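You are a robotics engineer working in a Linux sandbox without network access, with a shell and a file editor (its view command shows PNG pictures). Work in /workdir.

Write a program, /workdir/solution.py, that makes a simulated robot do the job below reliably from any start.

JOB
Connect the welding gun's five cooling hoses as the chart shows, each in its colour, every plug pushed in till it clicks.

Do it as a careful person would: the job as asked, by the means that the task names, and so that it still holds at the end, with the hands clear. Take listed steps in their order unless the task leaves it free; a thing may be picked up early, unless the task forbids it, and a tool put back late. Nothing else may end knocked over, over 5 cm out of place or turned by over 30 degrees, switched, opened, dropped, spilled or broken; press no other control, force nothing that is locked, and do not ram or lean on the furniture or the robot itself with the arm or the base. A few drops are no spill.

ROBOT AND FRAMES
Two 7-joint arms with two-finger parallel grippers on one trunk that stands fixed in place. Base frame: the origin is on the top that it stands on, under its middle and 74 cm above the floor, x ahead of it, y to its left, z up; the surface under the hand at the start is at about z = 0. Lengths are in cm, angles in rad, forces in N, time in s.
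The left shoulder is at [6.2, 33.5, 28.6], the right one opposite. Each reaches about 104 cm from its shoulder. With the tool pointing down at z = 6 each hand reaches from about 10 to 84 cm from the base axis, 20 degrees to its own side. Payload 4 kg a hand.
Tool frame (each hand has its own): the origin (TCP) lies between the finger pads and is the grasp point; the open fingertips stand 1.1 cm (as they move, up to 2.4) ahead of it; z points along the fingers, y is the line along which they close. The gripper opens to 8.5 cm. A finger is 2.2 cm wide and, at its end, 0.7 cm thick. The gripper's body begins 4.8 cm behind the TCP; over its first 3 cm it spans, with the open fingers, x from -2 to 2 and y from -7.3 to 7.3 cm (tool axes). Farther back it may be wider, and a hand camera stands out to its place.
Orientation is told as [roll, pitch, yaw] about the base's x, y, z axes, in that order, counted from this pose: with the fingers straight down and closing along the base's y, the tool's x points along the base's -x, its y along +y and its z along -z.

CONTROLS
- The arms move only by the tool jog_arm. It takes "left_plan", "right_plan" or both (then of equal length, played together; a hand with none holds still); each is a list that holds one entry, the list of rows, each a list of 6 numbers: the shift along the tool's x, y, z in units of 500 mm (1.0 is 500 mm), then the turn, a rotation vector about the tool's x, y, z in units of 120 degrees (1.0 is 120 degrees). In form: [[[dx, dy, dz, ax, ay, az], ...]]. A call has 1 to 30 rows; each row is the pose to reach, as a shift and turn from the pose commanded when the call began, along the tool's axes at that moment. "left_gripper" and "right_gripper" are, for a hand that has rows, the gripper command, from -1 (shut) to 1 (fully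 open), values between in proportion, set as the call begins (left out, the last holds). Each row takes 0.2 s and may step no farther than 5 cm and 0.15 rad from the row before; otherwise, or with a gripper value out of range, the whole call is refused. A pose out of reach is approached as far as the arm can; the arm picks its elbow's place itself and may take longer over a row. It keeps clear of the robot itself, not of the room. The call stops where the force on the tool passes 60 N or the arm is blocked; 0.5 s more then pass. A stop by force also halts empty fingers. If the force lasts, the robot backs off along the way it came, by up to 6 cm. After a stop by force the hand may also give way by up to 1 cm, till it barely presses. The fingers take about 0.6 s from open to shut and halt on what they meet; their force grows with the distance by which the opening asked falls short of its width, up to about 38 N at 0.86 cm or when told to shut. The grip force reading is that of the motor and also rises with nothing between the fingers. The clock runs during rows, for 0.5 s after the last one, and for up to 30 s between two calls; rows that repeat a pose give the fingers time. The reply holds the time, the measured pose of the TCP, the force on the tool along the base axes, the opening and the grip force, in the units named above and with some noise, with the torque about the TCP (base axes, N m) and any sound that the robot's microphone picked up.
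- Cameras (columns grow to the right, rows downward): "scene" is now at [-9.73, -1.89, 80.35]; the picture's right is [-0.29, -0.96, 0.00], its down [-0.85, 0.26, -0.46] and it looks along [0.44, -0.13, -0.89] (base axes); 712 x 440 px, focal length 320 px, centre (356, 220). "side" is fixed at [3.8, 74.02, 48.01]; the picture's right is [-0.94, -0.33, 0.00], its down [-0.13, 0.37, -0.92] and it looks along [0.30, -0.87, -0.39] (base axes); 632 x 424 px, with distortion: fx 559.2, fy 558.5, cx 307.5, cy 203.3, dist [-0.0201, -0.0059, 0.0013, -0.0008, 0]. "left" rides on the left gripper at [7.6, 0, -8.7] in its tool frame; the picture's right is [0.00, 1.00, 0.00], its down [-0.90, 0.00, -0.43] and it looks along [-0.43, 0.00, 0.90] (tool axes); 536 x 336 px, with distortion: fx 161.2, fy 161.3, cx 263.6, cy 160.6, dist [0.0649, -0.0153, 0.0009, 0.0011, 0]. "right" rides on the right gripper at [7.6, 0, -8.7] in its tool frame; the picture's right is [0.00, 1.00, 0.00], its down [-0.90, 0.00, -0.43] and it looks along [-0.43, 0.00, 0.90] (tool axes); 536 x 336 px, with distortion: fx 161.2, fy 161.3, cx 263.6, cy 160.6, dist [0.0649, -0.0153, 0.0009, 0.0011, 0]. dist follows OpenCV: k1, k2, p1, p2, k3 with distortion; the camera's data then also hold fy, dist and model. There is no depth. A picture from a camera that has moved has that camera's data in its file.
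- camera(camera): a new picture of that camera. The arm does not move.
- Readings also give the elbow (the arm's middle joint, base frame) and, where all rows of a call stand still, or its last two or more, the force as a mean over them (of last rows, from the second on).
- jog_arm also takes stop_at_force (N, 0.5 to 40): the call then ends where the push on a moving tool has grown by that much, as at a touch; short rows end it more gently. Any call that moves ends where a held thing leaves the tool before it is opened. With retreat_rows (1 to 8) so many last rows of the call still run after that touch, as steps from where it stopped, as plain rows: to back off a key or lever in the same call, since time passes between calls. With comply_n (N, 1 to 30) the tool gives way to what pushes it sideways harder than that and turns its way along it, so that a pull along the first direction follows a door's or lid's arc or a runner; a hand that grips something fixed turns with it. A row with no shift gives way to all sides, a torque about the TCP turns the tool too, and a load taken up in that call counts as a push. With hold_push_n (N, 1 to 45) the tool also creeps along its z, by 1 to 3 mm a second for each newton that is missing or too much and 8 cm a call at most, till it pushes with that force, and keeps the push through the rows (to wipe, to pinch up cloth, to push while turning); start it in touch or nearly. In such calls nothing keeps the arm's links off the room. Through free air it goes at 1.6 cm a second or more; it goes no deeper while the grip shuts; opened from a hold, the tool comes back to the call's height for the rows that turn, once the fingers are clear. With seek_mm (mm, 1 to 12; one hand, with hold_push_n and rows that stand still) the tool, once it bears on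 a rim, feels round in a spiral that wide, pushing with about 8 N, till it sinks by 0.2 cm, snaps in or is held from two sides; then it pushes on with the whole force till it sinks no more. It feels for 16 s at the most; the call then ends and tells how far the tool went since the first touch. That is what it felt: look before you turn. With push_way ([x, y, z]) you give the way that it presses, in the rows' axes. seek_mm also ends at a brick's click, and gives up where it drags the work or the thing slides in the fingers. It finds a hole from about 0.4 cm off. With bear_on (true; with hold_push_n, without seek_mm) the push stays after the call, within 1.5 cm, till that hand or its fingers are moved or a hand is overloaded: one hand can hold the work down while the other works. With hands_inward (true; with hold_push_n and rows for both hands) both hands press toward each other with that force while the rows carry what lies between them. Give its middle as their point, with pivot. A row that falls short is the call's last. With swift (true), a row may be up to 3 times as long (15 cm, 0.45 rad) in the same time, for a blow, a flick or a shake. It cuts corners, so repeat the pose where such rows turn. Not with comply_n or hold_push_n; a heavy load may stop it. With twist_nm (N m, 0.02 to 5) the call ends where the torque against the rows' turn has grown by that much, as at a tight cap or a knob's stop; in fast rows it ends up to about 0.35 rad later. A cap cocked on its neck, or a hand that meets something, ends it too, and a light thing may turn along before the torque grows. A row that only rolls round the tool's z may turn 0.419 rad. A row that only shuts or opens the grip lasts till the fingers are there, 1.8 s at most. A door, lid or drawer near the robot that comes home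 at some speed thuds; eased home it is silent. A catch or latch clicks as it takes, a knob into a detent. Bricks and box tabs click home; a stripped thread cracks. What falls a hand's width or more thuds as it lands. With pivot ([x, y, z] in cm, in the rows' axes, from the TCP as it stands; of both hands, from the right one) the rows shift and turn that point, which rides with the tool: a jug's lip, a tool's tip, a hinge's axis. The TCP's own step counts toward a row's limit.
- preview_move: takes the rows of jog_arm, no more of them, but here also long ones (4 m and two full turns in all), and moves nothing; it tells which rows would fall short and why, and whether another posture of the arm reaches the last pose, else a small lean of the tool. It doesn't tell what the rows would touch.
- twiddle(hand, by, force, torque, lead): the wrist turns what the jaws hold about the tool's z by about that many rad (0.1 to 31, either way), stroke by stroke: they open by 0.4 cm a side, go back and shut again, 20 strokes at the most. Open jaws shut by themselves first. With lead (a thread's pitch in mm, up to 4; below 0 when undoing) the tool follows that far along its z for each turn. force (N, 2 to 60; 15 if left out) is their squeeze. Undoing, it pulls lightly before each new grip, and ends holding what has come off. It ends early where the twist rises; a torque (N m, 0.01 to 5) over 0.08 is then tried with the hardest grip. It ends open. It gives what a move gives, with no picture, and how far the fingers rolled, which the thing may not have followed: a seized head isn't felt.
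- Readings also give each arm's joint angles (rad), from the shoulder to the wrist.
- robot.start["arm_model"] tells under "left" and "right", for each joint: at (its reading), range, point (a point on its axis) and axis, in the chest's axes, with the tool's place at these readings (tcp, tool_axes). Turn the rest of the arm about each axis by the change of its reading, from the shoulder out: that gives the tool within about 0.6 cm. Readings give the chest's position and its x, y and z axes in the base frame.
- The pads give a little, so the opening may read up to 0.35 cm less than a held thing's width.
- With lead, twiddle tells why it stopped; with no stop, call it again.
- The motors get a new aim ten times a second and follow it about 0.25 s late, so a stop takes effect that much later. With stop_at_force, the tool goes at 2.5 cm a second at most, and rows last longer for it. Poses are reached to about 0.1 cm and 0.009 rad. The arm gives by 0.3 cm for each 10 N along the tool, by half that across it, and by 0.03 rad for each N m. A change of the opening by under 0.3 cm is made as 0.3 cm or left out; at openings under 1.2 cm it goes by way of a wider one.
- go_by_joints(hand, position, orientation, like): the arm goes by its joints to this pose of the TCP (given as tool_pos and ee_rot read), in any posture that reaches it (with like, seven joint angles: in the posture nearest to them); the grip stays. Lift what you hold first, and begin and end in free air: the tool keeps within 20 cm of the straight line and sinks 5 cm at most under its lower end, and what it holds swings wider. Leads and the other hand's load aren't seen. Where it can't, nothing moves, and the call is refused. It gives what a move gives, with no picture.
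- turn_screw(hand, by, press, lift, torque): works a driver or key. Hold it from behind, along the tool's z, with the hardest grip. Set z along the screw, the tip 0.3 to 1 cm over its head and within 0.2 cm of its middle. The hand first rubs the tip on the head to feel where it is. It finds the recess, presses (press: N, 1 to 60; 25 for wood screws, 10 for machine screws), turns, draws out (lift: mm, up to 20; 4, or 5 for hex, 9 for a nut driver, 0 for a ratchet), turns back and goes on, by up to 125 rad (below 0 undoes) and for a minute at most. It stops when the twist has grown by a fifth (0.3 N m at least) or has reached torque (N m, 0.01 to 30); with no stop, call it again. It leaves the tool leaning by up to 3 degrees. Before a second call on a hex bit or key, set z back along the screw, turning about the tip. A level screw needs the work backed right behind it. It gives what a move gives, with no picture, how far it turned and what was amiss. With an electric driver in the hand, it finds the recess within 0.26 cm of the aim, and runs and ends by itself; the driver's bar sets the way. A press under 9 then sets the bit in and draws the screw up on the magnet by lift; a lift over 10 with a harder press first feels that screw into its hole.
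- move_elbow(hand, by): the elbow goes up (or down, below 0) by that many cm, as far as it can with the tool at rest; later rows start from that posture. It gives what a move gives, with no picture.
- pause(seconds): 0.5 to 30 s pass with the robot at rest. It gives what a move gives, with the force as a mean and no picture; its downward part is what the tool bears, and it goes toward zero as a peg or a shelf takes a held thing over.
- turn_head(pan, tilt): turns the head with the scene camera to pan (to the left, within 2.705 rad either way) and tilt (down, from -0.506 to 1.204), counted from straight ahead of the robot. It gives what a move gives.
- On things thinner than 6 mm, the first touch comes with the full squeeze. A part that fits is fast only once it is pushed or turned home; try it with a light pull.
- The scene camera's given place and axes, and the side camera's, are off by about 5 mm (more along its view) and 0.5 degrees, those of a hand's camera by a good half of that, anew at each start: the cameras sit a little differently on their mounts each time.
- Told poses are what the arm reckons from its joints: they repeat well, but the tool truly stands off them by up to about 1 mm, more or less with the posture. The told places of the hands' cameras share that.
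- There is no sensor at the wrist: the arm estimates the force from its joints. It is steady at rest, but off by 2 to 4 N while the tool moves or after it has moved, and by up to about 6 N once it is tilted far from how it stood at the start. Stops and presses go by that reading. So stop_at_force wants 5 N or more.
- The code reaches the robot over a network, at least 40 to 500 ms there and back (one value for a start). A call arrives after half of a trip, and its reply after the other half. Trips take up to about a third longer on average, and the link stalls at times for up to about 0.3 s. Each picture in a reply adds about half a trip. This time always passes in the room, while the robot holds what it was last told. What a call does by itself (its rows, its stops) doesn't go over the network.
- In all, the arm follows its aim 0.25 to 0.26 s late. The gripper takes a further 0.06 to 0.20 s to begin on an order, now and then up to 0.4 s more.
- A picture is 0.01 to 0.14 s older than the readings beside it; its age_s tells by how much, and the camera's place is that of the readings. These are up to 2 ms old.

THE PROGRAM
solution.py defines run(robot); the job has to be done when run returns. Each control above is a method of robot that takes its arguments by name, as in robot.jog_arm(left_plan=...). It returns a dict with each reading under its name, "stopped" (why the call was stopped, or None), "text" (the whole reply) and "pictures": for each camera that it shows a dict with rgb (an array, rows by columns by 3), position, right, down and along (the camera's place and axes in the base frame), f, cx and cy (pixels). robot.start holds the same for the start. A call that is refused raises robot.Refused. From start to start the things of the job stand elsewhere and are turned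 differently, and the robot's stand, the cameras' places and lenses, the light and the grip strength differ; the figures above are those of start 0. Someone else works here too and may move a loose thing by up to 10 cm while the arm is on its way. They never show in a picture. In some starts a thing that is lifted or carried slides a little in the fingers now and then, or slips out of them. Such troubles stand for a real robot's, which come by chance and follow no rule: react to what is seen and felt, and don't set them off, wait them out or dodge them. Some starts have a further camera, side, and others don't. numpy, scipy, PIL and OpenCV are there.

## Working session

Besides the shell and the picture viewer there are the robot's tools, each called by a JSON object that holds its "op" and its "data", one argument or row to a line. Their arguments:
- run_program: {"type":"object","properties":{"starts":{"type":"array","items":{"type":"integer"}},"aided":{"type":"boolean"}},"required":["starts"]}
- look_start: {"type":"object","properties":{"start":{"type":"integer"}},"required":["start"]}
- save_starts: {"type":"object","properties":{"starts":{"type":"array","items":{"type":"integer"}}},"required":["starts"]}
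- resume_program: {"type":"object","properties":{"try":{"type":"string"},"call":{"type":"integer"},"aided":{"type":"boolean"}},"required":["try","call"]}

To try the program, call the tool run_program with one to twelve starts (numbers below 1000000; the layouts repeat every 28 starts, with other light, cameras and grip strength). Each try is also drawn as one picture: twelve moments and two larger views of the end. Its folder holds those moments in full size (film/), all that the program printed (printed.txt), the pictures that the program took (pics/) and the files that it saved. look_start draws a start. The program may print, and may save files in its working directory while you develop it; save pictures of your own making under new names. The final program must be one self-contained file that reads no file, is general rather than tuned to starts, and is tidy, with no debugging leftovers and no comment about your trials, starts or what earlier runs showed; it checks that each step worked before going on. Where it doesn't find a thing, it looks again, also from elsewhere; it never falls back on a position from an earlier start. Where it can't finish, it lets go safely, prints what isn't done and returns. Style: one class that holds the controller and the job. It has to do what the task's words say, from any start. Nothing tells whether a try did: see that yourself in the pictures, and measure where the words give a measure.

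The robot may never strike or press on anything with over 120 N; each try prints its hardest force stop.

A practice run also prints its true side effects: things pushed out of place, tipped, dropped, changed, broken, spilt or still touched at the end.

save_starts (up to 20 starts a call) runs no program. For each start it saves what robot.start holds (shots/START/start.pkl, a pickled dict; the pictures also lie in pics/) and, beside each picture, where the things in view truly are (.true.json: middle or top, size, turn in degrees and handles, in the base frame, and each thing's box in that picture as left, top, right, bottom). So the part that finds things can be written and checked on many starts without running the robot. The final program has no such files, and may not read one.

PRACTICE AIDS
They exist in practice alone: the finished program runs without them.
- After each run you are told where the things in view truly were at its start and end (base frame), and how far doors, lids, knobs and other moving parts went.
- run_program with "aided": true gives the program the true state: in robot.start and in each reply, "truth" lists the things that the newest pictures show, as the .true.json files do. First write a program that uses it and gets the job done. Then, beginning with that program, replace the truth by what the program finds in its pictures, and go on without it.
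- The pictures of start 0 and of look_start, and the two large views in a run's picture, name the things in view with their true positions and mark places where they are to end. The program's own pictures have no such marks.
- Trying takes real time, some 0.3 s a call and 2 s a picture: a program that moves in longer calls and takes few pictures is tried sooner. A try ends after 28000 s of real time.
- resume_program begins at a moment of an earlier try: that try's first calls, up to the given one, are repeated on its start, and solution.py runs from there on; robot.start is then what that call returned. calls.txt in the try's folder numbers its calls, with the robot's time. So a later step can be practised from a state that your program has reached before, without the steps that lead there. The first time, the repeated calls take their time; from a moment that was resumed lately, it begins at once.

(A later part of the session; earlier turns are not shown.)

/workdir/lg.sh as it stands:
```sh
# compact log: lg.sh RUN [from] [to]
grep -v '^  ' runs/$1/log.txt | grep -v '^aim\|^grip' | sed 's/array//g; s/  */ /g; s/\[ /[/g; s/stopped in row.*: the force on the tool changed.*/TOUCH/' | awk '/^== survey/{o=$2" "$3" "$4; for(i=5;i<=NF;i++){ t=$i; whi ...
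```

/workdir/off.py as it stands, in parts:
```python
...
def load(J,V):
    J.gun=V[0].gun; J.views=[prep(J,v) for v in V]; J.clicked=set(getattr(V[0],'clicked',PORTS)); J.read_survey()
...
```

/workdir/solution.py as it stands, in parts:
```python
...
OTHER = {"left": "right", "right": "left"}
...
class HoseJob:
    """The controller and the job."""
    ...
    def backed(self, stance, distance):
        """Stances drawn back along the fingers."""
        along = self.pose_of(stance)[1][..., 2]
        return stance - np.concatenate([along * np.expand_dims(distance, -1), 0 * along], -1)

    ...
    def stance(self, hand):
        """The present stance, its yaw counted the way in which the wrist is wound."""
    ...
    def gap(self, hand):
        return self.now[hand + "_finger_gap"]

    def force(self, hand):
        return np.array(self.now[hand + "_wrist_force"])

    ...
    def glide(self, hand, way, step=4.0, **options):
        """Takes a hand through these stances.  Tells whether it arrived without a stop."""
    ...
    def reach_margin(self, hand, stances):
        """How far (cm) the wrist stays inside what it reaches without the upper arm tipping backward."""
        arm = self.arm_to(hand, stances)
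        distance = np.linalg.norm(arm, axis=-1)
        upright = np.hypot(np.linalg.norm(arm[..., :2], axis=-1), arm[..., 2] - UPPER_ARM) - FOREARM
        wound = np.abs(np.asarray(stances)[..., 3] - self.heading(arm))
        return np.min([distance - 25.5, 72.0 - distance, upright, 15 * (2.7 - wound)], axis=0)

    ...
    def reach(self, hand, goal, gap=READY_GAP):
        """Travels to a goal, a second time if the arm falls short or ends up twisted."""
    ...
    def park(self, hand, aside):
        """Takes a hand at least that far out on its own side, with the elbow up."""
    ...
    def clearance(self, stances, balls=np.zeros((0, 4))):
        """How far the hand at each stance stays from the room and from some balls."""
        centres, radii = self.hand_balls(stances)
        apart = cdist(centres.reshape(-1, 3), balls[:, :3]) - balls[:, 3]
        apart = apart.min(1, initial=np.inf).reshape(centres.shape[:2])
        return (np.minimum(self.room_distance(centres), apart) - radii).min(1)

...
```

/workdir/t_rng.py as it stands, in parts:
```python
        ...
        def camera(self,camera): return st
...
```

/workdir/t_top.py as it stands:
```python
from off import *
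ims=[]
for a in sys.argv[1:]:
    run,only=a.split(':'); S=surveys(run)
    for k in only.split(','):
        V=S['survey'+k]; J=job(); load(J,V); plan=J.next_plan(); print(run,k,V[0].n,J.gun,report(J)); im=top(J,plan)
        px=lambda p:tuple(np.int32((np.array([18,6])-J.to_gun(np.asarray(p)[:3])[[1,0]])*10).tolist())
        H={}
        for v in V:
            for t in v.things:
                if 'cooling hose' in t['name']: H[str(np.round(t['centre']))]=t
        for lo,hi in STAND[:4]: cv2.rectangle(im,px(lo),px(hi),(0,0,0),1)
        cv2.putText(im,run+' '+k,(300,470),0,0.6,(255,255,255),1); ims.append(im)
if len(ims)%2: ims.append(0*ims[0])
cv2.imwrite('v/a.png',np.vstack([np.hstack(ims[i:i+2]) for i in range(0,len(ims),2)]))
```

```bash
cd /workdir && ls runs/016_start66 runs/016_start66/film | head -60; ls shots | head -30; W=170 sh lg.sh 016_start66 | head -60
```

```text
runs/016_start66:
calls.txt
film
film.png
log.txt
pics
printed.txt
solution.py
view000.pkl
view001.pkl
view002.pkl
view003.pkl
view004.pkl
view005.pkl
view006.pkl
view007.pkl
view008.pkl
view009.pkl
view010.pkl
view011.pkl
view012.pkl
view013.pkl
view014.pkl
view015.pkl
view016.pkl
view017.pkl
view018.pkl
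view019.pkl
view020.pkl
view021.pkl
view022.pkl
view023.pkl
view024.pkl
view025.pkl
view026.pkl
view027.pkl
view028.pkl
view029.pkl
view030.pkl
view031.pkl
view032.pkl
view033.pkl
view034.pkl
view035.pkl
view036.pkl
view037.pkl
view038.pkl
view039.pkl
view040.pkl
view041.pkl
view042.pkl
view043.pkl
view044.pkl
view045.pkl
view046.pkl
view047.pkl
view048.pkl
view049.pkl
view050.pkl
view051.pkl
0
1
10
11
12
13
2
3
4
5
6
7
8
9
FITGUN True [39.25 8.25 -0. ] [38.51 8.52 -0.01] [3, 5, 4, 6, 4, 3, 6, 4, 5, 2] [-0.13 0.41 0.06 0.01 0.17 0.39] [-0.56 0.48 -0.15 0.07 0.14 0.39]
survey0 t=93 view11
PLAN connectD right [-13.48 0.72 0.23] [1.64 0.12 0. ] cost 1.2 2.4 1.6 
push D True True
survey1 t=196 view25 D
PLAN connectJ left [-13.65 -45.28 0.38] [-1.19 0.26 0. ] cost 5.2 2.4 1.6 
push J True True
survey2 t=287 view39 D J
PLAN connectB left [-7.72 9.39 0.27] [1.59 0.14 0. ] cost 0.6 2.4 1.6 
push B True True
survey3 t=376 view53 B D J
PLAN connectK left [-5.54 -47.37 0.41] [-0.92 0.28 0. ] cost 6.0 2.4 1.6 
push K True True
survey4 t=469 view67 B K D J
PLAN regripF right [-1.78 -2.66 1.15] [1.58 -0.31 -0.5 ] cost 17.3 2.4 1.6 ('spot', ([-10.49, -9.66, 1.17]), ([3.23, -0.3 , 0. ]))
TROUBLE there is no room for the fingers
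survey5 t=529 view79 B K D J
PLAN regripF right [-1.79 -2.88 1.19] [1.59 -0.34 -0.5 ] cost 28.5 2.4 1.6 ('spot', ([-9.45, -8.69, 1.18]), ([3.09, -0.3 , 0. ]))
TROUBLE the fingers do not hold what they should
survey6 t=598 view91 B K D J
PLAN connectC right [-19.81 1.79 0.24] [1.66 0.13 0. ] cost 1.2 2.4 1.6 
push C True True
survey7 t=702 view105 B K C D J y0.67[-1.3,-2.2,1.0]!0.9
PLAN shiftE right [-19.85 -17.29 0.38] [0.99 -0.2 0. ] cost 13.7 2.4 0.76 ('spot', ([-17.96, -19.49, 0.56]), ([1.23, -0.2 , 0. ]))
survey8 t=773 view115 B K C D J y0.70[-1.1,-16.6,0.7]!13.4 !MISS y[-1.7,-37.2,0.8]
PLAN regripE right [-19.64 -44.61 1.26] [-1.56 0.5 -0.5 ] cost 12.9 2.05 1.6 ('spot', ([-10.32, -47.48, 1.5 ]), ([-1.86, 0.6 , 0. ]))
TROUBLE the fingers do not hold what they should
survey9 t=833 view127 B K C D J y0.74[-1.7,-30.8,0.8]!6.4 y0.74[-1.5,-28.5,0.7]!8.7 !MISS y[-1.4,-3.1,0.8]
PLAN shiftE right [-19.6 -36.93 0.72] [1.58 -0.6 0. ] cost 10.7 2.4 0.76 ('spot', ([-16.45, -37.69, 0.92]), ([1.72, -0.6 , 0. ]))
survey10 t=902 view137 B K C D J y0.75[-1.5,-27.5,0.7]!9.7 y0.73[-1.6,-29.5,0.7]!7.7 !MISS y[-1.4,-3.1,0.8]
PLAN connectE left [-16.61 -44.81 0.24] [-1.45 0.11 0. ] cost 3.9 2.4 1.6 
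push E True True
survey11 t=1001 view151 B K C D E J y0.74[-1.7,-30.3,0.7]!6.9 y0.74[-1.5,-28.3,0.7]!9.0 !MISS y[-1.4,-3.1,0.8]
PLAN connectA right [-27.48 4.35 0.24] [1.72 0.13 0. ] cost 1.9 2.4 1.6 
push A True True
survey12 t=1105 view165 A B K C D E J y0.72[-1.8,-36.0,1.9]!1.7 !MISS y[-1.4,-3.1,0.8]
PLAN regripH right [-22.94 -44.95 1.22] [-1.46 -0.37 -0.5 ] cost 12.7 2.4 1.6 ('spot', ([-8.25, -48.46, 1.26]), ([-1.91, -0.3 , 0. ]))
regrip from [1.12 -1.46 -0.28 -0.5 ] 2.4 spot [-8.34 -48.35 1.16] [-1.91 -0.3 0. ]
GLIDE FAILED right [30.17, -39.83, 3.16, -1.91, -0.31, -0.02] stopped in row 16 (right hand): the held thing left the tool; the commanded pose is now the measured one
TROUBLE the right hand did not get through
survey13 t=1171 view177 A B K C D E J
PLAN connectH right [-9.06 -47.8 0.52] [-1.17 -0.06 -0.08] cost 4.0 2.4 1.6 
push H True True
survey14 t=1262 view191 A B H K C D E J y0.71[-1.8,-36.0,1.9]!1.7 !MISS y[-1.4,-3.1,0.8]
survey15 t=1306 view191 A B H K C D E J y0.74[-1.7,-30.1,1.0]!7.1 y0.71[-1.6,-28.5,0.9]!8.8 !MISS y[-1.4,-3.1,0.8]
survey16 t=1356 view201 A B H K C D E J y0.73[-1.2,-25.8,0.7]!11.4 y0.72[-1.7,-30.4,0.8]!6.9 !MISS y[-1.4,-3.1,0.8]
survey17 t=1406 view211 A B H K C D E J y0.74[-1.4,-27.2,0.8]!10.1 y0.72[-1.7,-31.1,1.2]!6.1 !MISS y[-1.4,-3.1,0.8]
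PLAN regripF left [-1.61 -27.55 0.91] [1.21 0.17 -0.5 ] cost 41.9 2.05 1.6 ('spot', ([-7.92, -29.07, 1.04]), ([1.51, -0.28, 0. ]))
TROUBLE the plug is not where it was seen
survey18 t=1468 view233 A B H K C D E J y0.74[-1.9,-35.6,3.1]!2.8 !MISS y[-1.4,-3.1,0.8]
PLAN regripG left [-1.8 -37.79 1.16] [-1.56 0.32 0.5 ] cost 50.1 2.4 1.6 ('spot', ([-12.24, -27.42, 1.17]), ([-3.51, 0.3 , 0. ]))
GLIDE FAILED left [35.76, -28.58, 2.72, -1.63, 0.27, 0.5] stopped in row 4 (left hand): the held thing left the tool; the commanded pose is now the measured one
TROUBLE the left hand did not get through
survey19 t=1534 view245 A B H K C D E J y0.74[-1.9,-35.4,3.3]!3.1 !MISS y[-1.4,-3.1,0.8]
PLAN regripG left [-1.8 -36.33 1.18] [-1.56 0.34 0.5 ] cost 51.9 2.4 1.6 ('spot', ([-12.54, -26.58, 1.19]), ([-3.51, 0.3 , 0. ]))
GLIDE FAILED left [35.74, -27.09, 2.84, -1.59, 0.35, 0.5] stopped in row 4 (left hand): the force on the tool passed its limit at 81 N (the readings are from after the st
TROUBLE the left hand did not get through
survey20 t=1596 view257 A B H K C D E J
survey21 t=1640 view257 A B H K C D E J
survey22 t=1688 view267 A B H K C D E J y0.73[-1.6,-31.6,0.8]!5.6
```

```bash
cd /workdir && python t_top.py 016_start66:0,1 && ls v
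```

```text
016_start66 0 11 [38.51  8.52 -0.  ] r0.95 r0.95 r0.94 r0.93 b0.94 b0.94 b0.93 b0.92 y0.92 y0.84
016_start66 1 25 [38.51  8.52 -0.  ] r0.95 r0.95 r0.94 r0.94 D b0.95 b0.93 b0.92 y0.92 y0.84
a.png
b.png
grav.npy
j1.pkl
j1.txt
j2.pkl
j2.txt
p1.pkl
p2.pkl
s0.png
scene0.png
scene1.png
side0.png
side1.png
```

View /workdir/v/a.png

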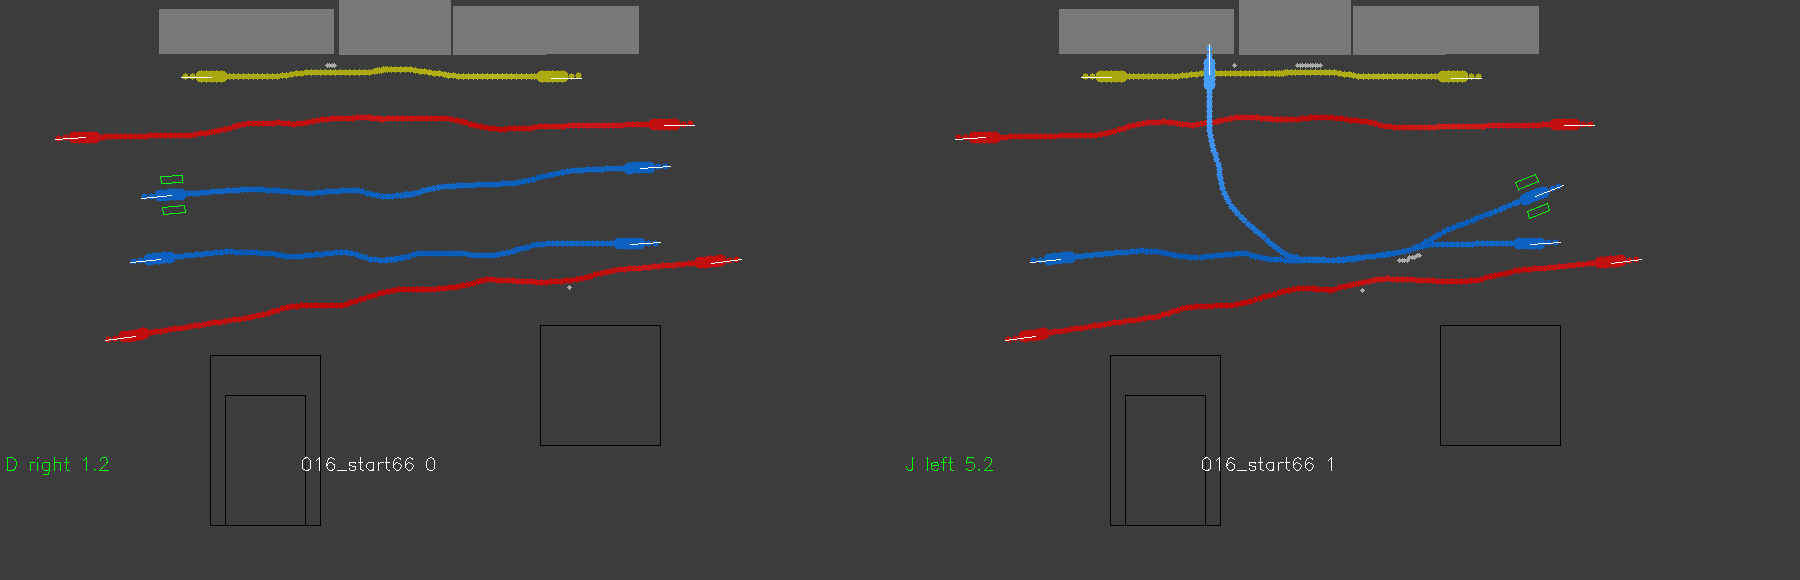

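```bash
cd /workdir && ls runs/016_start66/film runs/016_start66/pics | head -30; ls shots/10 shots/10/pics
```

```text
runs/016_start66/film:
00_0s.png
01_48s.png
02_106s.png
03_158s.png
04_259s.png
05_419s.png
06_648s.png
07_849s.png
08_1045s.png
09_1225s.png
10_1523s.png
11_1803s.png

runs/016_start66/pics:
000_left.json
000_left.png
000_right.json
000_right.png
000_scene.json
000_scene.png
000_side.json
000_side.png
001_scene.json
001_scene.png
004_left.json
004_left.png
006_left.json
006_left.png
009_left.json
shots/10:
pics
start.pkl

shots/10/pics:
000_left.json
000_left.png
000_left.true.json
000_right.json
000_right.png
000_right.true.json
000_scene.json
000_scene.png
000_scene.true.json
000_side.json
000_side.png
000_side.true.json
```

View /workdir/runs/016_start66/film/01_48s.png

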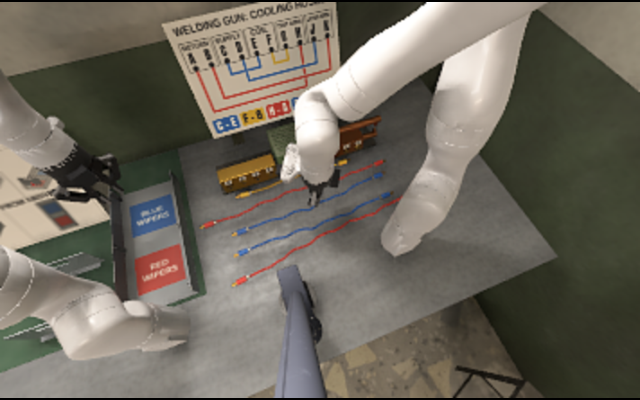

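```bash
cd /workdir && python - <<'E'
import json,glob
for s in range(14):
    t=json.load(open(f'shots/{s}/pics/000_scene.true.json')); t=t['things'] if isinstance(t,dict) else t
    if s==10:
        for x in t: print({k:v for k,v in x.items() if k not in('box','corners')})
    g=[x for x in t if 'gun' in x['name']]
    gx=[x for x in t if 'port' in x['name']]
    print(s,[(x['name'][:1],x['centre']) for x in t if 'plug' in x['name']], [x.get('centre',x.get('top')) for x in g][:1])
E
```

```text
0 [('b', [27.2, 19.6, 0.8]), ('b', [26.2, -28.1, 0.8]), ('b', [44.0, 11.8, 0.8]), ('b', [36.2, -35.3, 0.8]), ('y', [40.9, 4.3, 0.9]), ('y', [45.2, -30.2, 0.8]), ('r', [14.7, 19.9, 0.8]), ('r', [24.5, -38.1, 0.8]), ('r', [32.4, 23.1, 0.8]), ('r', [32.5, -35.7, 0.8])] []
1 [('b', [26.0, -2.4, 0.8]), ('b', [39.6, -47.5, 0.8]), ('b', [28.9, -6.8, 0.8]), ('b', [46.1, -51.4, 0.8]), ('y', [44.0, 4.9, 0.8]), ('y', [46.4, -29.8, 0.8]), ('r', [22.9, 12.6, 0.8]), ('r', [27.0, -46.0, 0.8]), ('r', [41.0, 11.7, 0.8]), ('r', [29.0, -45.5, 0.9])] []
2 [('b', [27.1, -3.1, 1.5]), ('b', [16.3, -49.4, 0.8]), ('b', [38.7, 4.3, 0.8]), ('b', [40.9, -43.5, 0.8]), ('y', [32.1, -2.6, 0.8]), ('y', [39.5, -36.2, 0.9]), ('r', [19.0, 6.5, 0.8]), ('r', [30.8, -51.0, 0.8]), ('r', [26.1, 6.7, 0.8]), ('r', [36.6, -51.3, 0.8])] []
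3 [('b', [28.6, 8.2, 0.8]), ('b', [23.7, -39.4, 0.8]), ('b', [38.6, 23.3, 0.8]), ('b', [36.3, -24.4, 0.8]), ('y', [43.3, 13.1, 0.8]), ('y', [41.8, -21.7, 0.8]), ('r', [20.7, 28.3, 0.8]), ('r', [22.9, -30.4, 0.8]), ('r', [32.2, 22.4, 0.8]), ('r', [35.3, -36.3, 0.8])] []
4 [('b', [27.9, 7.9, 0.8]), ('b', [27.2, -39.9, 0.8]), ('b', [36.1, 16.1, 0.8]), ('b', [34.3, -31.7, 0.8]), ('y', [31.9, 12.6, 0.8]), ('y', [47.3, -18.6, 0.8]), ('r', [18.8, 17.7, 0.8]), ('r', [23.8, -40.9, 0.8]), ('r', [44.4, 15.1, 0.8]), ('r', [38.5, -43.5, 0.8])] []
5 [('b', [19.0, 8.7, 0.9]), ('b', [19.5, -38.9, 0.9]), ('b', [35.6, -1.7, 0.8]), ('b', [38.2, -49.4, 0.8]), ('y', [27.4, 9.4, 0.8]), ('y', [25.4, -25.2, 0.8]), ('r', [16.5, 17.5, 0.9]), ('r', [17.0, -41.1, 0.8]), ('r', [33.4, 11.6, 0.8]), ('r', [25.6, -46.7, 0.8])] []
6 [('b', [27.6, 22.5, 0.8]), ('b', [20.1, -24.5, 0.8]), ('b', [34.3, 17.0, 0.8]), ('b', [38.4, -30.7, 0.8]), ('y', [38.7, 23.8, 0.8]), ('y', [43.5, -10.7, 0.8]), ('r', [20.0, 26.1, 0.8]), ('r', [22.9, -32.4, 0.8]), ('r', [31.6, 26.7, 0.8]), ('r', [30.7, -32.1, 0.8])] []
7 [('b', [3.8, -7.9, 0.8]), ('b', [23.1, -50.6, 0.8]), ('b', [39.5, 7.5, 0.8]), ('b', [40.6, -40.3, 0.8]), ('y', [35.2, 2.9, 0.8]), ('y', [36.3, -31.9, 0.8]), ('r', [14.2, 6.9, 0.8]), ('r', [14.1, -52.0, 0.8]), ('r', [24.5, 2.6, 0.8]), ('r', [36.0, -55.1, 0.8])] []
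8 [('b', [26.5, 3.5, 0.8]), ('b', [27.5, -44.3, 0.8]), ('b', [46.5, -14.5, 0.8]), ('b', [44.2, -62.3, 0.8]), ('y', [43.9, -11.0, 0.9]), ('y', [48.3, -45.4, 0.8]), ('r', [22.2, -4.0, 0.8]), ('r', [24.3, -62.7, 0.8]), ('r', [45.3, -2.2, 0.9]), ('r', [40.0, -60.2, 0.8])] []
9 [('b', [37.1, 21.6, 0.8]), ('b', [23.4, -24.0, 0.8]), ('b', [31.9, 12.4, 0.9]), ('b', [35.9, -33.8, 0.8]), ('y', [42.2, 13.8, 0.8]), ('y', [40.3, -21.0, 0.8]), ('r', [19.7, 8.4, 0.8]), ('r', [34.2, -48.6, 0.9]), ('r', [29.4, 21.7, 0.8]), ('r', [26.3, -35.1, 0.9])] []
{'name': 'blue cooling hose', 'centre': [19.1, -13.0, 0.4], 'top_z': 0.8}
{'name': 'blue hose plug', 'centre': [18.5, 10.9, 0.8], 'size': [1.6, 1.6, 5.2], 'yaw': -175.0, 'tilt': 90, 'foot_top_z': [0.0, 1.6]}
{'name': 'blue hose plug', 'centre': [20.1, -36.9, 0.8], 'size': [1.6, 1.6, 5.2], 'yaw': 1.0, 'tilt': 90, 'foot_top_z': [0.0, 1.6]}
{'name': 'blue cooling hose', 'centre': [25.8, -14.1, 0.4], 'top_z': 0.8}
{'name': 'blue hose plug', 'centre': [24.9, 9.8, 0.8], 'size': [1.6, 1.6, 5.2], 'yaw': -179.0, 'tilt': 90, 'foot_top_z': [0.0, 1.6]}
{'name': 'blue hose plug', 'centre': [27.7, -37.9, 0.8], 'size': [1.6, 1.6, 5.2], 'yaw': 7.0, 'tilt': 90, 'foot_top_z': [0.0, 1.6]}
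{'name': 'yellow cooling hose', 'centre': [37.1, -11.6, 0.5], 'top_z': 0.8}
{'name': 'yellow hose plug', 'centre': [36.8, 5.8, 0.8], 'size': [1.6, 1.6, 5.2], 'yaw': 169.0, 'tilt': 90, 'foot_top_z': [0.0, 1.6]}
{'name': 'yellow hose plug', 'centre': [36.7, -29.0, 0.8], 'size': [1.6, 1.6, 5.2], 'yaw': 172.0, 'tilt': 90, 'foot_top_z': [0.0, 1.6]}
{'name': 'red cooling hose', 'centre': [14.8, -15.7, 0.4], 'top_z': 0.8}
{'name': 'red hose plug', 'centre': [10.8, 13.4, 0.8], 'size': [1.6, 1.6, 5.2], 'yaw': 8.0, 'tilt': 90, 'foot_top_z': [0.0, 1.6]}
{'name': 'red hose plug', 'centre': [18.2, -45.0, 0.8], 'size': [1.6, 1.6, 5.2], 'yaw': 8.0, 'tilt': 90, 'foot_top_z': [0.0, 1.6]}
{'name': 'red cooling hose', 'centre': [31.9, -10.9, 0.4], 'top_z': 0.8}
{'name': 'red hose plug', 'centre': [30.7, 18.4, 0.8], 'size': [1.6, 1.6, 5.2], 'yaw': 5.0, 'tilt': 90, 'foot_top_z': [0.0, 1.6]}
{'name': 'red hose plug', 'centre': [32.0, -40.3, 0.8], 'size': [1.6, 1.6, 5.2], 'yaw': 2.0, 'tilt': 90, 'foot_top_z': [0.0, 1.6]}
10 [('b', [18.5, 10.9, 0.8]), ('b', [20.1, -36.9, 0.8]), ('b', [24.9, 9.8, 0.8]), ('b', [27.7, -37.9, 0.8]), ('y', [36.8, 5.8, 0.8]), ('y', [36.7, -29.0, 0.8]), ('r', [10.8, 13.4, 0.8]), ('r', [18.2, -45.0, 0.8]), ('r', [30.7, 18.4, 0.8]), ('r', [32.0, -40.3, 0.8])] []
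11 [('b', [21.6, 14.6, 0.8]), ('b', [24.1, -33.1, 0.8]), ('b', [39.2, -1.5, 0.8]), ('b', [30.2, -48.5, 0.8]), ('y', [41.9, 14.1, 0.8]), ('y', [41.5, -20.6, 0.8]), ('r', [14.4, 6.4, 0.8]), ('r', [16.8, -52.4, 0.8]), ('r', [27.4, 16.2, 0.8]), ('r', [25.3, -42.5, 0.8])] []
12 [('b', [18.9, 10.0, 0.8]), ('b', [30.3, -36.5, 0.8]), ('b', [29.5, 18.0, 0.8]), ('b', [35.0, -29.5, 0.8]), ('y', [36.2, 12.1, 0.8]), ('y', [36.6, -22.7, 0.8]), ('r', [12.8, 11.3, 0.8]), ('r', [14.3, -47.5, 0.8]), ('r', [17.5, 21.1, 0.8]), ('r', [17.8, -37.7, 0.8])] []
13 [('b', [28.9, -1.0, 0.8]), ('b', [46.3, -45.1, 1.0]), ('b', [39.9, 10.6, 0.8]), ('b', [10.9, -24.2, 0.8]), ('y', [46.6, -2.9, 0.8]), ('y', [43.4, -37.5, 0.8]), ('r', [21.8, 15.4, 0.8]), ('r', [27.8, -43.1, 0.8]), ('r', [46.2, 16.4, 0.8]), ('r', [34.4, -40.8, 0.8])] []
```

```bash
cd /workdir && cat runs/021_start66/printed.txt; grep -h 'FITGUN' runs/014_start36/log.txt runs/016_start60/log.txt | cut -c1-80; for r in 014_start36 016_start60 016_start67 016_start68 016_start69; do echo $r; grep -m1 'survey0' runs/$r/log.txt; grep PLAN runs/$r/log.txt | head -4 | cut -c1-150; done
```

```text
[1.22]
above [36.01  5.34  3.12 -0.    0.3   0.  ] [-2.   0.6  1.6] 3.75 None [[36.8, 5.8, 0.8], [36.7, -29.0, 0.8]]
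down [36.67  5.41  1.33  0.    0.3   0.  ] [-1.4  0.4  0.2] 3.75 None [[36.8, 5.8, 0.8], [36.7, -29.0, 0.8]]
shut [36.66  5.41  1.34 -0.    0.3   0.  ] [-0.5  0.5  0.4] 0.0 None [[37.1, 3.8, 0.8], [36.7, -31.0, 0.8]]
lift [35.92  5.37  3.7   0.    0.3  -0.  ] [0.2 0.7 1.3] 0.0 None [[37.1, 3.8, 0.8], [36.7, -31.0, 0.8]]
moved [28.6   5.42  4.26  0.4   0.3  -0.  ] [-1.9  0.4 -0.3] 0.0 None [[37.1, 3.8, 0.8], [36.7, -31.0, 0.8]]
high [28.71  3.36 10.27  0.8   0.3   0.  ] [-1.7  0.5 -0.3] 0.0 None [[37.1, 3.8, 0.8], [36.7, -31.0, 0.8]]
laid [28.09  3.7  14.73  0.3   0.3  -0.  ] [-1.8  0.9  1.4] 3.67 None [[37.1, 3.8, 0.8], [36.7, -31.0, 0.8]]
8.47200472862869 [-0.62]
above [ 37.27 -28.52   2.34  -1.58  -0.01   0.55] [-1.1  2.   1.7] 0.0 None [[37.1, 3.8, 0.8], [36.7, -31.0, 0.8]]
down [ 37.7  -28.64   1.58  -1.55   0.01   0.55] [-0.9  2.3  3.5] 0.0 stopped in row 6 (left hand): the force on the tool changed  [[37.1, 3.8, 0.8], [36.6, -31.0, 0.8]]
raked 1 [ 36.92 -28.64   1.77  -1.57   0.     0.52] [-1.3  2.1  3.3] 0.0 stopped in row 3 (left hand): the force on the tool changed  [[36.7, 3.8, 0.8], [36.2, -31.0, 0.8]]
raked 2 [ 36.44 -28.62   1.72  -1.57   0.     0.5 ] [-1.3  1.5  0.3] 0.0 stopped in row 4 (left hand): the force on the tool changed  [[37.1, 3.8, 0.8], [36.6, -31.0, 0.8]]
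raked 4 [ 33.22 -28.63   0.54  -1.57  -0.     0.35] [-0.6  1.   1. ] 0.0 None [[37.1, 3.8, 0.8], [36.6, -31.0, 0.8]]
up [ 33.81 -28.48  14.53  -1.57  -0.     0.35] [-1.7 -0.5  0.2] 0.0 None [[37.1, 3.8, 0.8], [36.6, -31.0, 0.8]]
FITGUN True [48.75  8.5   0.01] [48.54  8.56  0.  ] [3, 6, 10, 10, 4, 3, 6, 10, 
014_start36
== survey0 t=68 view7 r0.96[-26.3, 2.2, 0.8] r0.96[-3.2, 3.9, 1.0] r0.94[-24.1, -55.9, 0.8] r0.94[-8.3, -53.3, 0.8] b0.97[-21.9, 9.7, 0.8] b0.95[-4.3, -55.4, 0.8] b0.93[-21.0, -37.4, 0.8] b0.56[-1.8, -8.3, 1.0] y0.94[-4.5, -4.8, 0.9] y0.83[-0.1, -38.5, 0.9]
PLAN shiftF right [-5.25 -2.38  0.53] [-1.27  0.4   0.  ] cost 11.7 1.5 0.76 ('spot', array([-11.43,  -5.36,   0.68]), array([-0.82,  0.36,  0.  ]))
PLAN connectF right [-9.68 -7.23  0.26] [2.06 0.14 0.  ] cost 0.6 2.4 1.6 
PLAN connectG right [ -2.29 -36.93   0.66] [-0.24  0.41  0.08] cost 9.8 2.4 1.6 
PLAN connectJ right [ -4.22 -55.2    0.37] [-1.59  0.13  0.08] cost 2.8 2.4 1.6 
016_start60
== survey0 t=73 view11 r0.97[-29.6, 8.9, 0.7] r0.96[-4.2, 6.2, 0.8] r0.95[-10.0, -51.6, 0.8] r0.93[-24.7, -49.0, 0.8] b0.96[-20.6, -1.0, 0.7] b0.95[-12.4, 7.2, 0.8] b0.93[-14.1, -39.8, 0.8] b0.93[-21.3, -48.0, 0.9] y0.96[-16.4, 3.7, 0.8] y0.91[-1.3, -26.8, 0.9]
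PLAN connectF right [-16.31   3.57   0.41] [2.01 0.29 0.  ] cost 1.0 2.4 1.6 
PLAN regripG right [-24.06 -43.76   0.88] [-1.93  0.26 -0.35] cost 8.3 2.4 1.6 ('spot', array([-16.25, -49.41,   1.01]), array([-2.08,  0.3 ,  0.  ]))
PLAN connectG right [-19.56 -45.25   0.52] [-1.65  0.27 -0.08] cost 2.9 2.4 1.6 
PLAN connectJ right [-17.11 -39.46   0.41] [-1.78  0.29  0.  ] cost 1.6 2.4 1.6 
016_start67
== survey0 t=101 view11 r0.94[-26.6, -60.4, 0.9] r0.94[-18.0, -50.6, 0.9] r0.94[-16.1, 7.4, 0.8] r0.93[-29.0, -2.5, 0.9] b0.95[-13.1, -56.6, 0.8] b0.94[-4.2, -10.4, 0.7] b0.93[-21.8, 5.7, 0.8] b0.91[-19.4, -41.2, 0.8] y0.94[-1.6, 5.1, 0.8] y0.89[-1.9, -28.8, 0.8]
PLAN regripF left [-1.59  5.63  0.16] [ 1.64 -0.01  0.  ] cost 6.3 2.4 1.6 ('spot', array([-7.82,  3.  ,  0.3 ]), array([1.64, 0.  , 0.  ]))
PLAN shiftG right [ -8.42 -49.81   0.1 ] [-1.03  0.    0.  ] cost 5.1 2.4 0.76 ('spot', array([ -6.9 , -53.09,   0.33]), array([-1.48,  0.03,  0.  ]))
PLAN shiftG right [ -9.43 -52.36   0.1 ] [-1.29  0.    0.  ] cost 7.9 2.4 0.76 ('spot', array([ -5.35, -53.12,   0.34]), array([-1.29,  0.04,  0.  ]))
PLAN shiftG right [ -9.55 -52.35   0.1 ] [1.85 0.   0.  ] cost 7.7 2.4 0.76 ('spot', array([ -4.37, -48.48,   0.35]), array([ 2.45, -0.05,  0.  ]))
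016_start68
== survey0 t=94 view11 r0.96[-20.9, 7.3, 0.9] r0.94[-25.6, -2.5, 0.8] r0.93[-20.6, -50.9, 0.7] r0.92[-24.0, -60.6, 0.8] b0.94[-9.0, 4.2, 0.8] b0.94[-8.2, -49.6, 0.8] b0.92[-19.4, -3.8, 0.8] b0.91[-3.6, -42.6, 0.8] y0.95[-2.2, -1.7, 0.8] y0.84[-1.8, -35.8, 0.9]
PLAN regripF right [-2.21 -1.91  0.83] [ 1.57  0.01 -0.5 ] cost 10.7 2.4 1.6 ('spot', array([-12.88,  -7.87,   0.88]), array([2.77, 0.  , 0.  ]))
PLAN regripG left [ -1.88 -41.21   1.13] [-0.36  0.4   0.  ] cost 10.4 2.2 1.6 ('spot', array([-32.61, -31.96,   0.96]), array([-2.61,  0.6 ,  0.  ]))
PLAN connectG left [-33.53 -29.42   0.36] [-2.76  0.24  0.  ] cost 2.2 2.4 1.6 
PLAN connectD left [-8.94  3.59  0.26] [1.68 0.12 0.  ] cost 0.8 2.4 1.6 
016_start69
== survey0 t=80 view11 r0.95[-26.7, 1.6, 0.8] r0.91[-20.7, -56.2, 0.9] r0.91[-14.0, -54.0, 0.8]!pair r0.54[-26.2, -2.5, 1.1]!4.1!pair b0.95[-19.4, -14.8, 0.8] b0.94[-37.3, -37.6, 0.7] b0.94[-8.7, -3.3, 0.9] b0.94[-2.3, -58.4, 1.0] y0.93[-1.9, -16.8, 1.0] y0.83[-4.8, -50.5, 0.7] !MISS r[-2.3, 2.4, 0.8]
PLAN regripF right [ -1.98 -17.22   1.07] [ 1.55 -0.31 -0.5 ] cost 11.5 2.05 1.6 ('spot', array([ -8.53, -19.1 ,   1.01]), array([ 2.3, -0.3,  0. ]))
PLAN regripF right [ -1.99 -17.2    1.09] [ 1.56 -0.33 -0.5 ] cost 24.8 2.05 1.6 ('spot', array([ -8.57, -19.07,   1.06]), array([ 2.31, -0.3 ,  0.  ]
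PLAN connectG right [ -4.66 -49.83   0.71] [-1.69  0.32  0.16] cost 21.4 2.4 1.6 
PLAN connectG right [-14.49 -44.03   0.37] [-2.06  0.19  0.  ] cost 0.2 2.4 1.6 
```

```bash
cd /workdir && cat > exp.py <<'E'

np.set_printoptions(precision=2,suppress=True,linewidth=200)
def run(robot):
    J=HoseJob(robot); J.gun=np.array([38.5,8.5,0]); 
    def show(tag,hand):
        t=robot.camera(camera=hand)['truth']; t=t['things'] if isinstance(t,dict) else t
        print(tag,J.stance(hand),J.force(hand),J.gap(hand),J.now['stopped'] and J.now['stopped'][:60],[x['centre'] for x in t if x['name']=='yellow hose plug'],[x['corners'][::len(x['corners'])-1] for x in t if x['name']=='yellow cooling hose'])
    for hand,at,sg,far in (('right',np.array([36.8,5.4,0.8]),1,5),('left',np.array([36.7,-28.6,0.8]),-1,7)):
        t=0.65; J.park(OTHER[hand],55)
        off=0.39+0.2+0.7
        st=np.r_[at+[off*np.cos(t),sg*2.8,off*np.sin(t)],sg*np.pi/2,0,-sg*t]; st=J.backed(st,-0.6)
        print(hand,st,J.reach_margin(hand,st),J.clearance(st))
        J.reach(hand,J.backed(st,8),0); J.glide(hand,[J.backed(st,2)],step=2,stop_at_force=12); show('above',hand)
        J.glide(hand,[st],step=0.7,stop_at_force=8); show('down',hand)
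        for d in (1.5,3,far):
            J.glide(hand,[st-[d,0,0.3,0,0,0]],step=0.7,stop_at_force=12); show('raked %d'%d,hand)
        J.glide(hand,[J.stance(hand)+[1,0,0,0,0,0],J.stance(hand)+[1,0,14,0,0,0]]); show('up',hand)
        robot.pause(seconds=10); show('later',hand)
E
cat src/*.py exp.py > solution.py
```

```text
(no output)
```

{"op": "run_program", "data": {
  "starts": [66],
  "aided": true
}}

```text
start 66: the program ran to its end; ended at 92 s after 36 calls; force stops 0; side effects: none; picture: runs/022_start66/film.png
truly, at the start (base frame, cm): blue cooling hose middle [19.1, -13.0, 0.4]; blue hose plug middle [18.5, 10.9, 0.8], turned -175.0 degrees; blue hose plug middle [20.1, -36.9, 0.8], turned 1.0 degrees; blue cooling hose middle [25.8, -14.1, 0.4]; blue hose plug middle [24.9, 9.8, 0.8], turned -179.0 degrees; blue hose plug middle [27.7, -37.9, 0.8], turned 7.0 degrees; yellow cooling hose middle [37.1, -11.6, 0.5]; yellow hose plug middle [36.8, 5.8, 0.8], turned 169.0 degrees; yellow hose plug middle [36.7, -29.0, 0.8], turned 172.0 degrees; red cooling hose middle [14.8, -15.7, 0.4]; red hose plug middle [10.8, 13.4, 0.8], turned 8.0 degrees; red hose plug middle [18.2, -45.0, 0.8], turned 8.0 degrees; red cooling hose middle [31.9, -10.9, 0.4]; red hose plug middle [30.7, 18.4, 0.8], turned 5.0 degrees; red hose plug middle [32.0, -40.3, 0.8], turned 2.0 degrees
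truly, at the end (base frame, cm): blue cooling hose middle [19.1, -13.0, 0.4]; blue hose plug middle [18.5, 10.9, 0.8], turned -175.0 degrees; blue hose plug middle [20.1, -36.9, 0.8], turned 1.0 degrees; blue cooling hose middle [25.8, -14.1, 0.4]; blue hose plug middle [24.9, 9.8, 0.8], turned -179.0 degrees; blue hose plug middle [27.7, -37.9, 0.8], turned 7.0 degrees; yellow cooling hose middle [32.2, -12.1, 0.9]; yellow hose plug middle [32.8, 5.3, 0.8], turned -1.0 degrees; yellow hose plug middle [33.2, -29.4, 0.8], turned -176.0 degrees; red cooling hose middle [14.8, -15.7, 0.4]; red hose plug middle [10.8, 13.4, 0.8], turned 8.0 degrees; red hose plug middle [18.2, -45.0, 0.8], turned 8.0 degrees; red cooling hose middle [31.9, -11.0, 0.4]; red hose plug middle [30.7, 18.4, 0.8], turned 4.0 degrees; red hose plug middle [32.0, -40.4, 0.8], turned 1.0 degrees
right [38.19  8.2   1.1   1.57  0.   -0.65] 17.936158999679833 [-0.61]
above [36.96  8.16  2.71  1.57  0.01 -0.65] [0.9 0.1 0.8] 0.0 None [[36.8, 5.8, 0.8], [36.7, -29.0, 0.8]] [[[36.8, 3.4, 0.8], [36.8, 3.4, 0.8]]]
down [38.29  8.21  1.18  1.58 -0.01 -0.65] [ 0.8 -0.6  0.3] 0.0 None [[36.8, 5.8, 0.8], [36.7, -29.0, 0.8]] [[[36.8, 3.4, 0.8], [36.8, 3.4, 0.8]]]
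raked 1 [36.6   8.28  0.99  1.57  0.   -0.65] [1.5 1.4 4.1] 0.0 None [[35.5, 5.9, 1.0], [35.6, -28.7, 0.8]] [[[35.5, 3.5, 1.7], [35.5, 3.5, 1.7]]]
raked 3 [35.36  8.21  0.91  1.57  0.01 -0.65] [3.5 1.3 4.9] 0.0 None [[34.2, 5.7, 1.0], [34.6, -28.7, 0.8]] [[[34.0, 3.4, 1.6], [34.0, 3.4, 1.6]]]
raked 5 [33.27  8.18  0.89  1.57  0.   -0.65] [5.4 1.4 6. ] 0.0 None [[32.1, 5.6, 1.0], [33.1, -28.7, 0.8]] [[[31.8, 3.3, 1.7], [31.8, 3.3, 1.7]]]
up [34.12  8.18 14.55  1.58 -0.01 -0.64] [ 1.6 -0.1 -0.7] 0.0 None [[32.8, 5.3, 0.8], [33.2, -29.4, 0.8]] [[[32.8, 2.9, 0.8], [32.8, 2.9, 0.8]]]
later [34.12  8.18 14.55  1.58 -0.01 -0.64] [ 1.6 -0.1 -0.7] 0.0 None [[32.8, 5.3, 0.8], [33.2, -29.4, 0.8]] [[[32.8, 2.9, 0.8], [32.8, 2.9, 0.8]]]
left [ 38.09 -31.4    1.1   -1.57   0.     0.65] 6.190126515748702 [-2.12]
above [ 36.48 -31.42   3.15  -1.57   0.01   0.62] [-2.5  1.9  0.2] 0.0 None [[32.8, 5.3, 0.8], [33.2, -29.4, 0.8]] [[[32.8, 2.9, 0.8], [32.8, 2.9, 0.8]]]
down [ 38.07 -31.44   1.14  -1.57  -0.     0.65] [-3.4 -0.5  1.3] 0.0 None [[32.8, 5.3, 0.8], [33.2, -29.4, 0.8]] [[[32.8, 2.9, 0.8], [32.8, 2.9, 0.8]]]
raked 1 [ 37.11 -31.29   0.87  -1.57  -0.     0.65] [-0.1  1.1  2.5] 0.0 None [[32.8, 5.3, 0.8], [33.2, -29.4, 0.8]] [[[32.8, 2.9, 0.8], [32.8, 2.9, 0.8]]]
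raked 3 [ 37.12 -31.3    0.87  -1.57  -0.     0.65] [-0.2  1.2  2.6] 0.0 None [[32.8, 5.3, 0.8], [33.2, -29.4, 0.8]] [[[32.8, 2.9, 0.8], [32.8, 2.9, 0.8]]]
raked 7 [ 37.12 -31.3    0.88  -1.57  -0.     0.65] [-0.1  1.2  2.6] 0.0 None [[32.8, 5.3, 0.8], [33.2, -29.4, 0.8]] [[[32.8, 2.9, 0.8], [32.8, 2.9, 0.8]]]
up [ 38.08 -31.34  14.83  -1.57  -0.     0.65] [-0.5  1.1  2.1] 0.0 None [[32.8, 5.3, 0.8], [33.2, -29.4, 0.8]] [[[32.8, 2.9, 0.8], [32.8, 2.9, 0.8]]]
later [ 38.08 -31.34  14.83  -1.57  -0.     0.65] [-0.5  1.1  2.1] 0.0 None [[32.8, 5.3, 0.8], [33.2, -29.4, 0.8]] [[[32.8, 2.9, 0.8], [32.8, 2.9, 0.8]]]
```

```bash
cd /workdir && cat t_short.py t_seat.py; grep -B7 -m3 '^push' runs/016_start57/log.txt | cut -c1-230
```

```text
from off import *
import off
E=[]
for run in sys.argv[1:]:
    S=surveys(run); rows={}
    for tag,V in S.items():
        J=job(); J.gun=V[0].gun; J.views=[prep(J,v) for v in V]; T=true_plugs(J.views); g=np.round((J.gun[:2]-3.5)/5)*5+3.5
        for n,(y,z) in PORTS.items():
            t=[t for t in T if abs(t.centre[1]-g[1]-y)<0.4 and abs(t.centre[2]-z)<0.4 and t.centre[0]-g[0]>-3.5]
            if t:
                p=J.plug_in_port(n); s=g[0]-1-t[0].centre[0]
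                rows.setdefault(n,[]).append('%d%s'%(round(p.short*100) if p else 999,'' if abs(s)<0.04 else '(%d)'%round(s*100)))
    print(run,'gun err %.2f %.2f'%(J.gun[0]-g[0],J.gun[2]*44))
    for n in rows: print('  ',n,*rows[n])
from off import *
for run in sys.argv[1:]:
    S={}; out=[]
    for f in sorted(glob.glob(f'runs/{run}/view*.pkl')):
        d=pickle.load(open(f,'rb')); T=d['truth']; T=T['things'] if isinstance(T,dict) else T
        if d['gun'] is None or not d['tag'] or not T: continue
        g=np.round((d['gun'][:2]-3.5)/5)*5+3.5
        for t in T:
            if 'hose plug' in t['name']:
                c=np.array(t['centre'])-[*g,0]
                for n,(y,z) in PORTS.items():
                    if abs(c[1]-y)<0.4 and abs(c[2]-z)<0.4 and c[0]>-3.5:
                        s=-1-c[0]
                        if n not in S and s>0.06 or n in S and abs(S[n]-s)>0.04: out.append('%s %.2f(%s v%d %s)'%(n,s,d['tag'],d['n'],'c' if n in d['clicked'] else '-'))
                        S[n]=s
    print(run,*out,'| end',{n:round(s,2) for n,s in S.items() if abs(s)>0.04})
print(t)
  119.7 r n=1 st [44.23, -15.52, 5.88, 0.0, 0.18, 0.0] F [-0.9, -1.6, -0.8] gap 1.61 q [0.4, 0.5, -0.1, 2.1, 0.3, 0.4, -0.8] 
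  121.6 r n=6 st [45.51, -15.53, 5.82, 0.0, 0.17, -0.0] F [-4.3, -2.2, 1.8] gap 1.61 q [0.4, 0.5, -0.1, 2.0, 0.3, 0.4, -0.7] 
  123.1 r n=4 st [46.13, -15.52, 5.83, 0.0, 0.17, 0.0] F [-12.5, 0.9, 2.8] gap 1.61 q [0.4, 0.5, -0.1, 2.0, 0.3, 0.5, -0.7] 
  124.2 r n=2 st [46.21, -15.53, 5.81, 0.0, 0.17, -0.0] F [-15.4, -0.5, 1.4] gap 1.61 q [0.4, 0.5, -0.1, 2.0, 0.3, 0.5, -0.7] 
  125.3 r n=2 st [46.66, -15.52, 5.8, 0.0, 0.18, 0.0] F [-15.6, -1.2, 1.0] gap 1.61 q [0.4, 0.5, -0.1, 2.0, 0.3, 0.4, -0.7]  heard: snap
  126.5 r n=2 st [46.66, -15.51, 5.8, 0.0, 0.18, 0.0] F [-6.0, -1.4, -3.9] gap 1.61 q [0.4, 0.5, -0.1, 2.0, 0.3, 0.4, -0.7] 
  127.4 r n=1 st [46.65, -15.5, 5.82, -0.01, 0.17, -0.0] F [-3.5, -2.2, -3.1] gap 1.61 q [0.4, 0.5, -0.1, 2.0, 0.3, 0.5, -0.7] 
push F True True
--
  219.3 r n=6 st [45.69, -21.5, 8.79, 0.0, 0.09, 0.0] F [-7.5, -1.5, 2.4] gap 1.61 q [-0.3, 0.6, -0.8, 2.0, 0.7, 0.7, -1.0] 
  220.8 r n=4 st [46.27, -21.54, 8.73, 0.01, 0.1, 0.0] F [-15.8, -1.8, 4.8] gap 1.61 q [-0.3, 0.6, -0.8, 2.0, 0.7, 0.7, -1.0] 
  221.9 r n=2 st [46.3, -21.53, 8.76, 0.01, 0.09, 0.0] F [-20.7, 0.5, 2.8] gap 1.61 q [-0.3, 0.6, -0.8, 2.0, 0.7, 0.8, -1.0] 
  223.0 r n=2 st [46.38, -21.54, 8.77, 0.0, 0.1, 0.0] F [-25.9, 1.2, 3.2] gap 1.61 q [-0.3, 0.6, -0.8, 2.0, 0.7, 0.8, -1.0] 
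  224.1 r n=2 st [46.79, -21.52, 8.73, 0.0, 0.1, 0.0] F [-24.7, 1.3, -1.6] gap 1.61 q [-0.3, 0.6, -0.8, 2.0, 0.7, 0.8, -1.0]  heard: snap
  225.4 r n=3 st [46.78, -21.51, 8.73, -0.0, 0.11, 0.0] F [-9.8, -0.3, -5.1] gap 1.61 q [-0.3, 0.6, -0.8, 2.0, 0.7, 0.8, -1.0] 
  226.5 r n=2 st [46.78, -21.51, 8.76, 0.0, 0.09, 0.0] F [-5.7, -1.4, -4.0] gap 1.61 q [-0.3, 0.6, -0.8, 2.0, 0.7, 0.8, -1.0] 
push G True True
--
  309.1 r n=1 st [44.55, -4.44, 4.32, -0.0, 0.44, 0.0] F [-1.3, -0.4, -1.6] gap 1.61 q [1.3, 0.7, 0.6, 2.1, -0.1, 0.2, -0.7] 
  311.0 r n=6 st [45.73, -4.42, 4.41, 0.0, 0.44, 0.0] F [-8.8, -0.6, 0.7] gap 1.61 q [1.2, 0.7, 0.6, 2.1, -0.1, 0.2, -0.7] 
  312.5 r n=4 st [46.3, -4.43, 4.41, 0.0, 0.43, -0.0] F [-14.9, -0.8, 1.2] gap 1.61 q [1.2, 0.7, 0.5, 2.1, -0.1, 0.2, -0.7] 
  313.6 r n=2 st [46.41, -4.38, 4.37, -0.0, 0.43, 0.0] F [-20.6, -1.5, 1.8] gap 1.61 q [1.2, 0.7, 0.6, 2.1, -0.1, 0.2, -0.7] 
  314.7 r n=2 st [46.82, -4.39, 4.39, -0.0, 0.43, 0.0] F [-18.4, 1.1, -0.4] gap 1.61 q [1.2, 0.7, 0.5, 2.0, -0.1, 0.2, -0.7]  heard: snap
  316.1 r n=3 st [46.82, -4.4, 4.39, -0.0, 0.44, 0.0] F [-8.3, 1.1, -3.5] gap 1.56 q [1.2, 0.7, 0.5, 2.1, -0.1, 0.2, -0.7] 
  316.9 r n=1 st [46.83, -4.4, 4.43, 0.0, 0.43, -0.0] F [-4.0, -1.1, -3.2] gap 1.56 q [1.2, 0.7, 0.5, 2.0, -0.1, 0.2, -0.7] 
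push D True True
```

```bash
cd /workdir && time python t_short.py 016_start57 016_start65 016_start69 016_start68
```

```text
016_start57 gun err 0.00 0.04
   F 6 6 9 6 6 6 9 6 6 6 6 6 6 6
   G 6 9 3 6 6 6 6 6 3 6 9 6 6
   D -3 -3 -6 -3 -3 -3 -3 -3 -3 -3 -3 -3
   J -3 -6 -3 0 -9 -6 -3 0 -3 -6
   B 0 3 0 0 0 3 3 3 0
   K 45(50) 0 0 0 -3 3 0 0
   E -6 -3 -3 0 0 -3
   C -3 -3 -3 -3 -3
   A 3 3 0 3
   H 60(60) 51(50) 0
016_start65 gun err -0.00 -0.01
   F 3 6 6 3 6 6 3 6 6 6 3 6 6 3 6 9
   G 6 6 3 6 9 6 6 6 12 6 9 9 6 6 6
   J -3 -3 -3 -3 -3 -6 -6 -3 -6 -3 -3 -3 -9 -3
   D -3 -3 -6 -6 -3 -6 -3 -3 -3 -3 -3 -3
   B 0 18(20) 15(20) 15(20) 15(20) 15(20) 18(20) 18(20) 18(20) 18(20) 18(20)
   K 0 0 0 0 0 3
   C 0 -3 -3 -3 -3
   E -6 -3 -3
   H -3 0
   A 0
016_start69 gun err -0.02 0.03
   G 9 9 9 9 9 6 6 9 6 6 6 6 6 6 9
   F 6 6 9 9 6 6 9 6 6 6 6 6 6 9
   D 3 3 3 0 0 0 3 12(10) 9(10) 9(10) 9(10) 9(10) 9(10)
   J 0 -3 -3 0 -3 -3 -3 -3 -3 -3 -3 0
   K 6 12(10) 15(10) 15(10) 12(10) 12(10) 15(10) 12(10) 15(10) 9(10) 9(10)
   C 0 0 0 0 3
   E 0 0 -3 0
   A 0 0 3
   H 3 6
   B 3
016_start68 gun err 0.01 -0.04
   F 6 6 6 6 6 6 6 6 6 6 6 6
   G 12 15 12 9 15 15 12 12 12 15
   D 3 0 0 0 0 0 3 3 0
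   J -3 -3 -3 -3 0 0 0 3
   B 3 3 3 0 3 3 3
   K -3 0 0 0 -3 3
   C 0 0 0 0 0
   E 0 0 0 0
   A 3 3 0
   H 0
real	0m28.603s
user	0m27.241s
sys	0m1.134s
```

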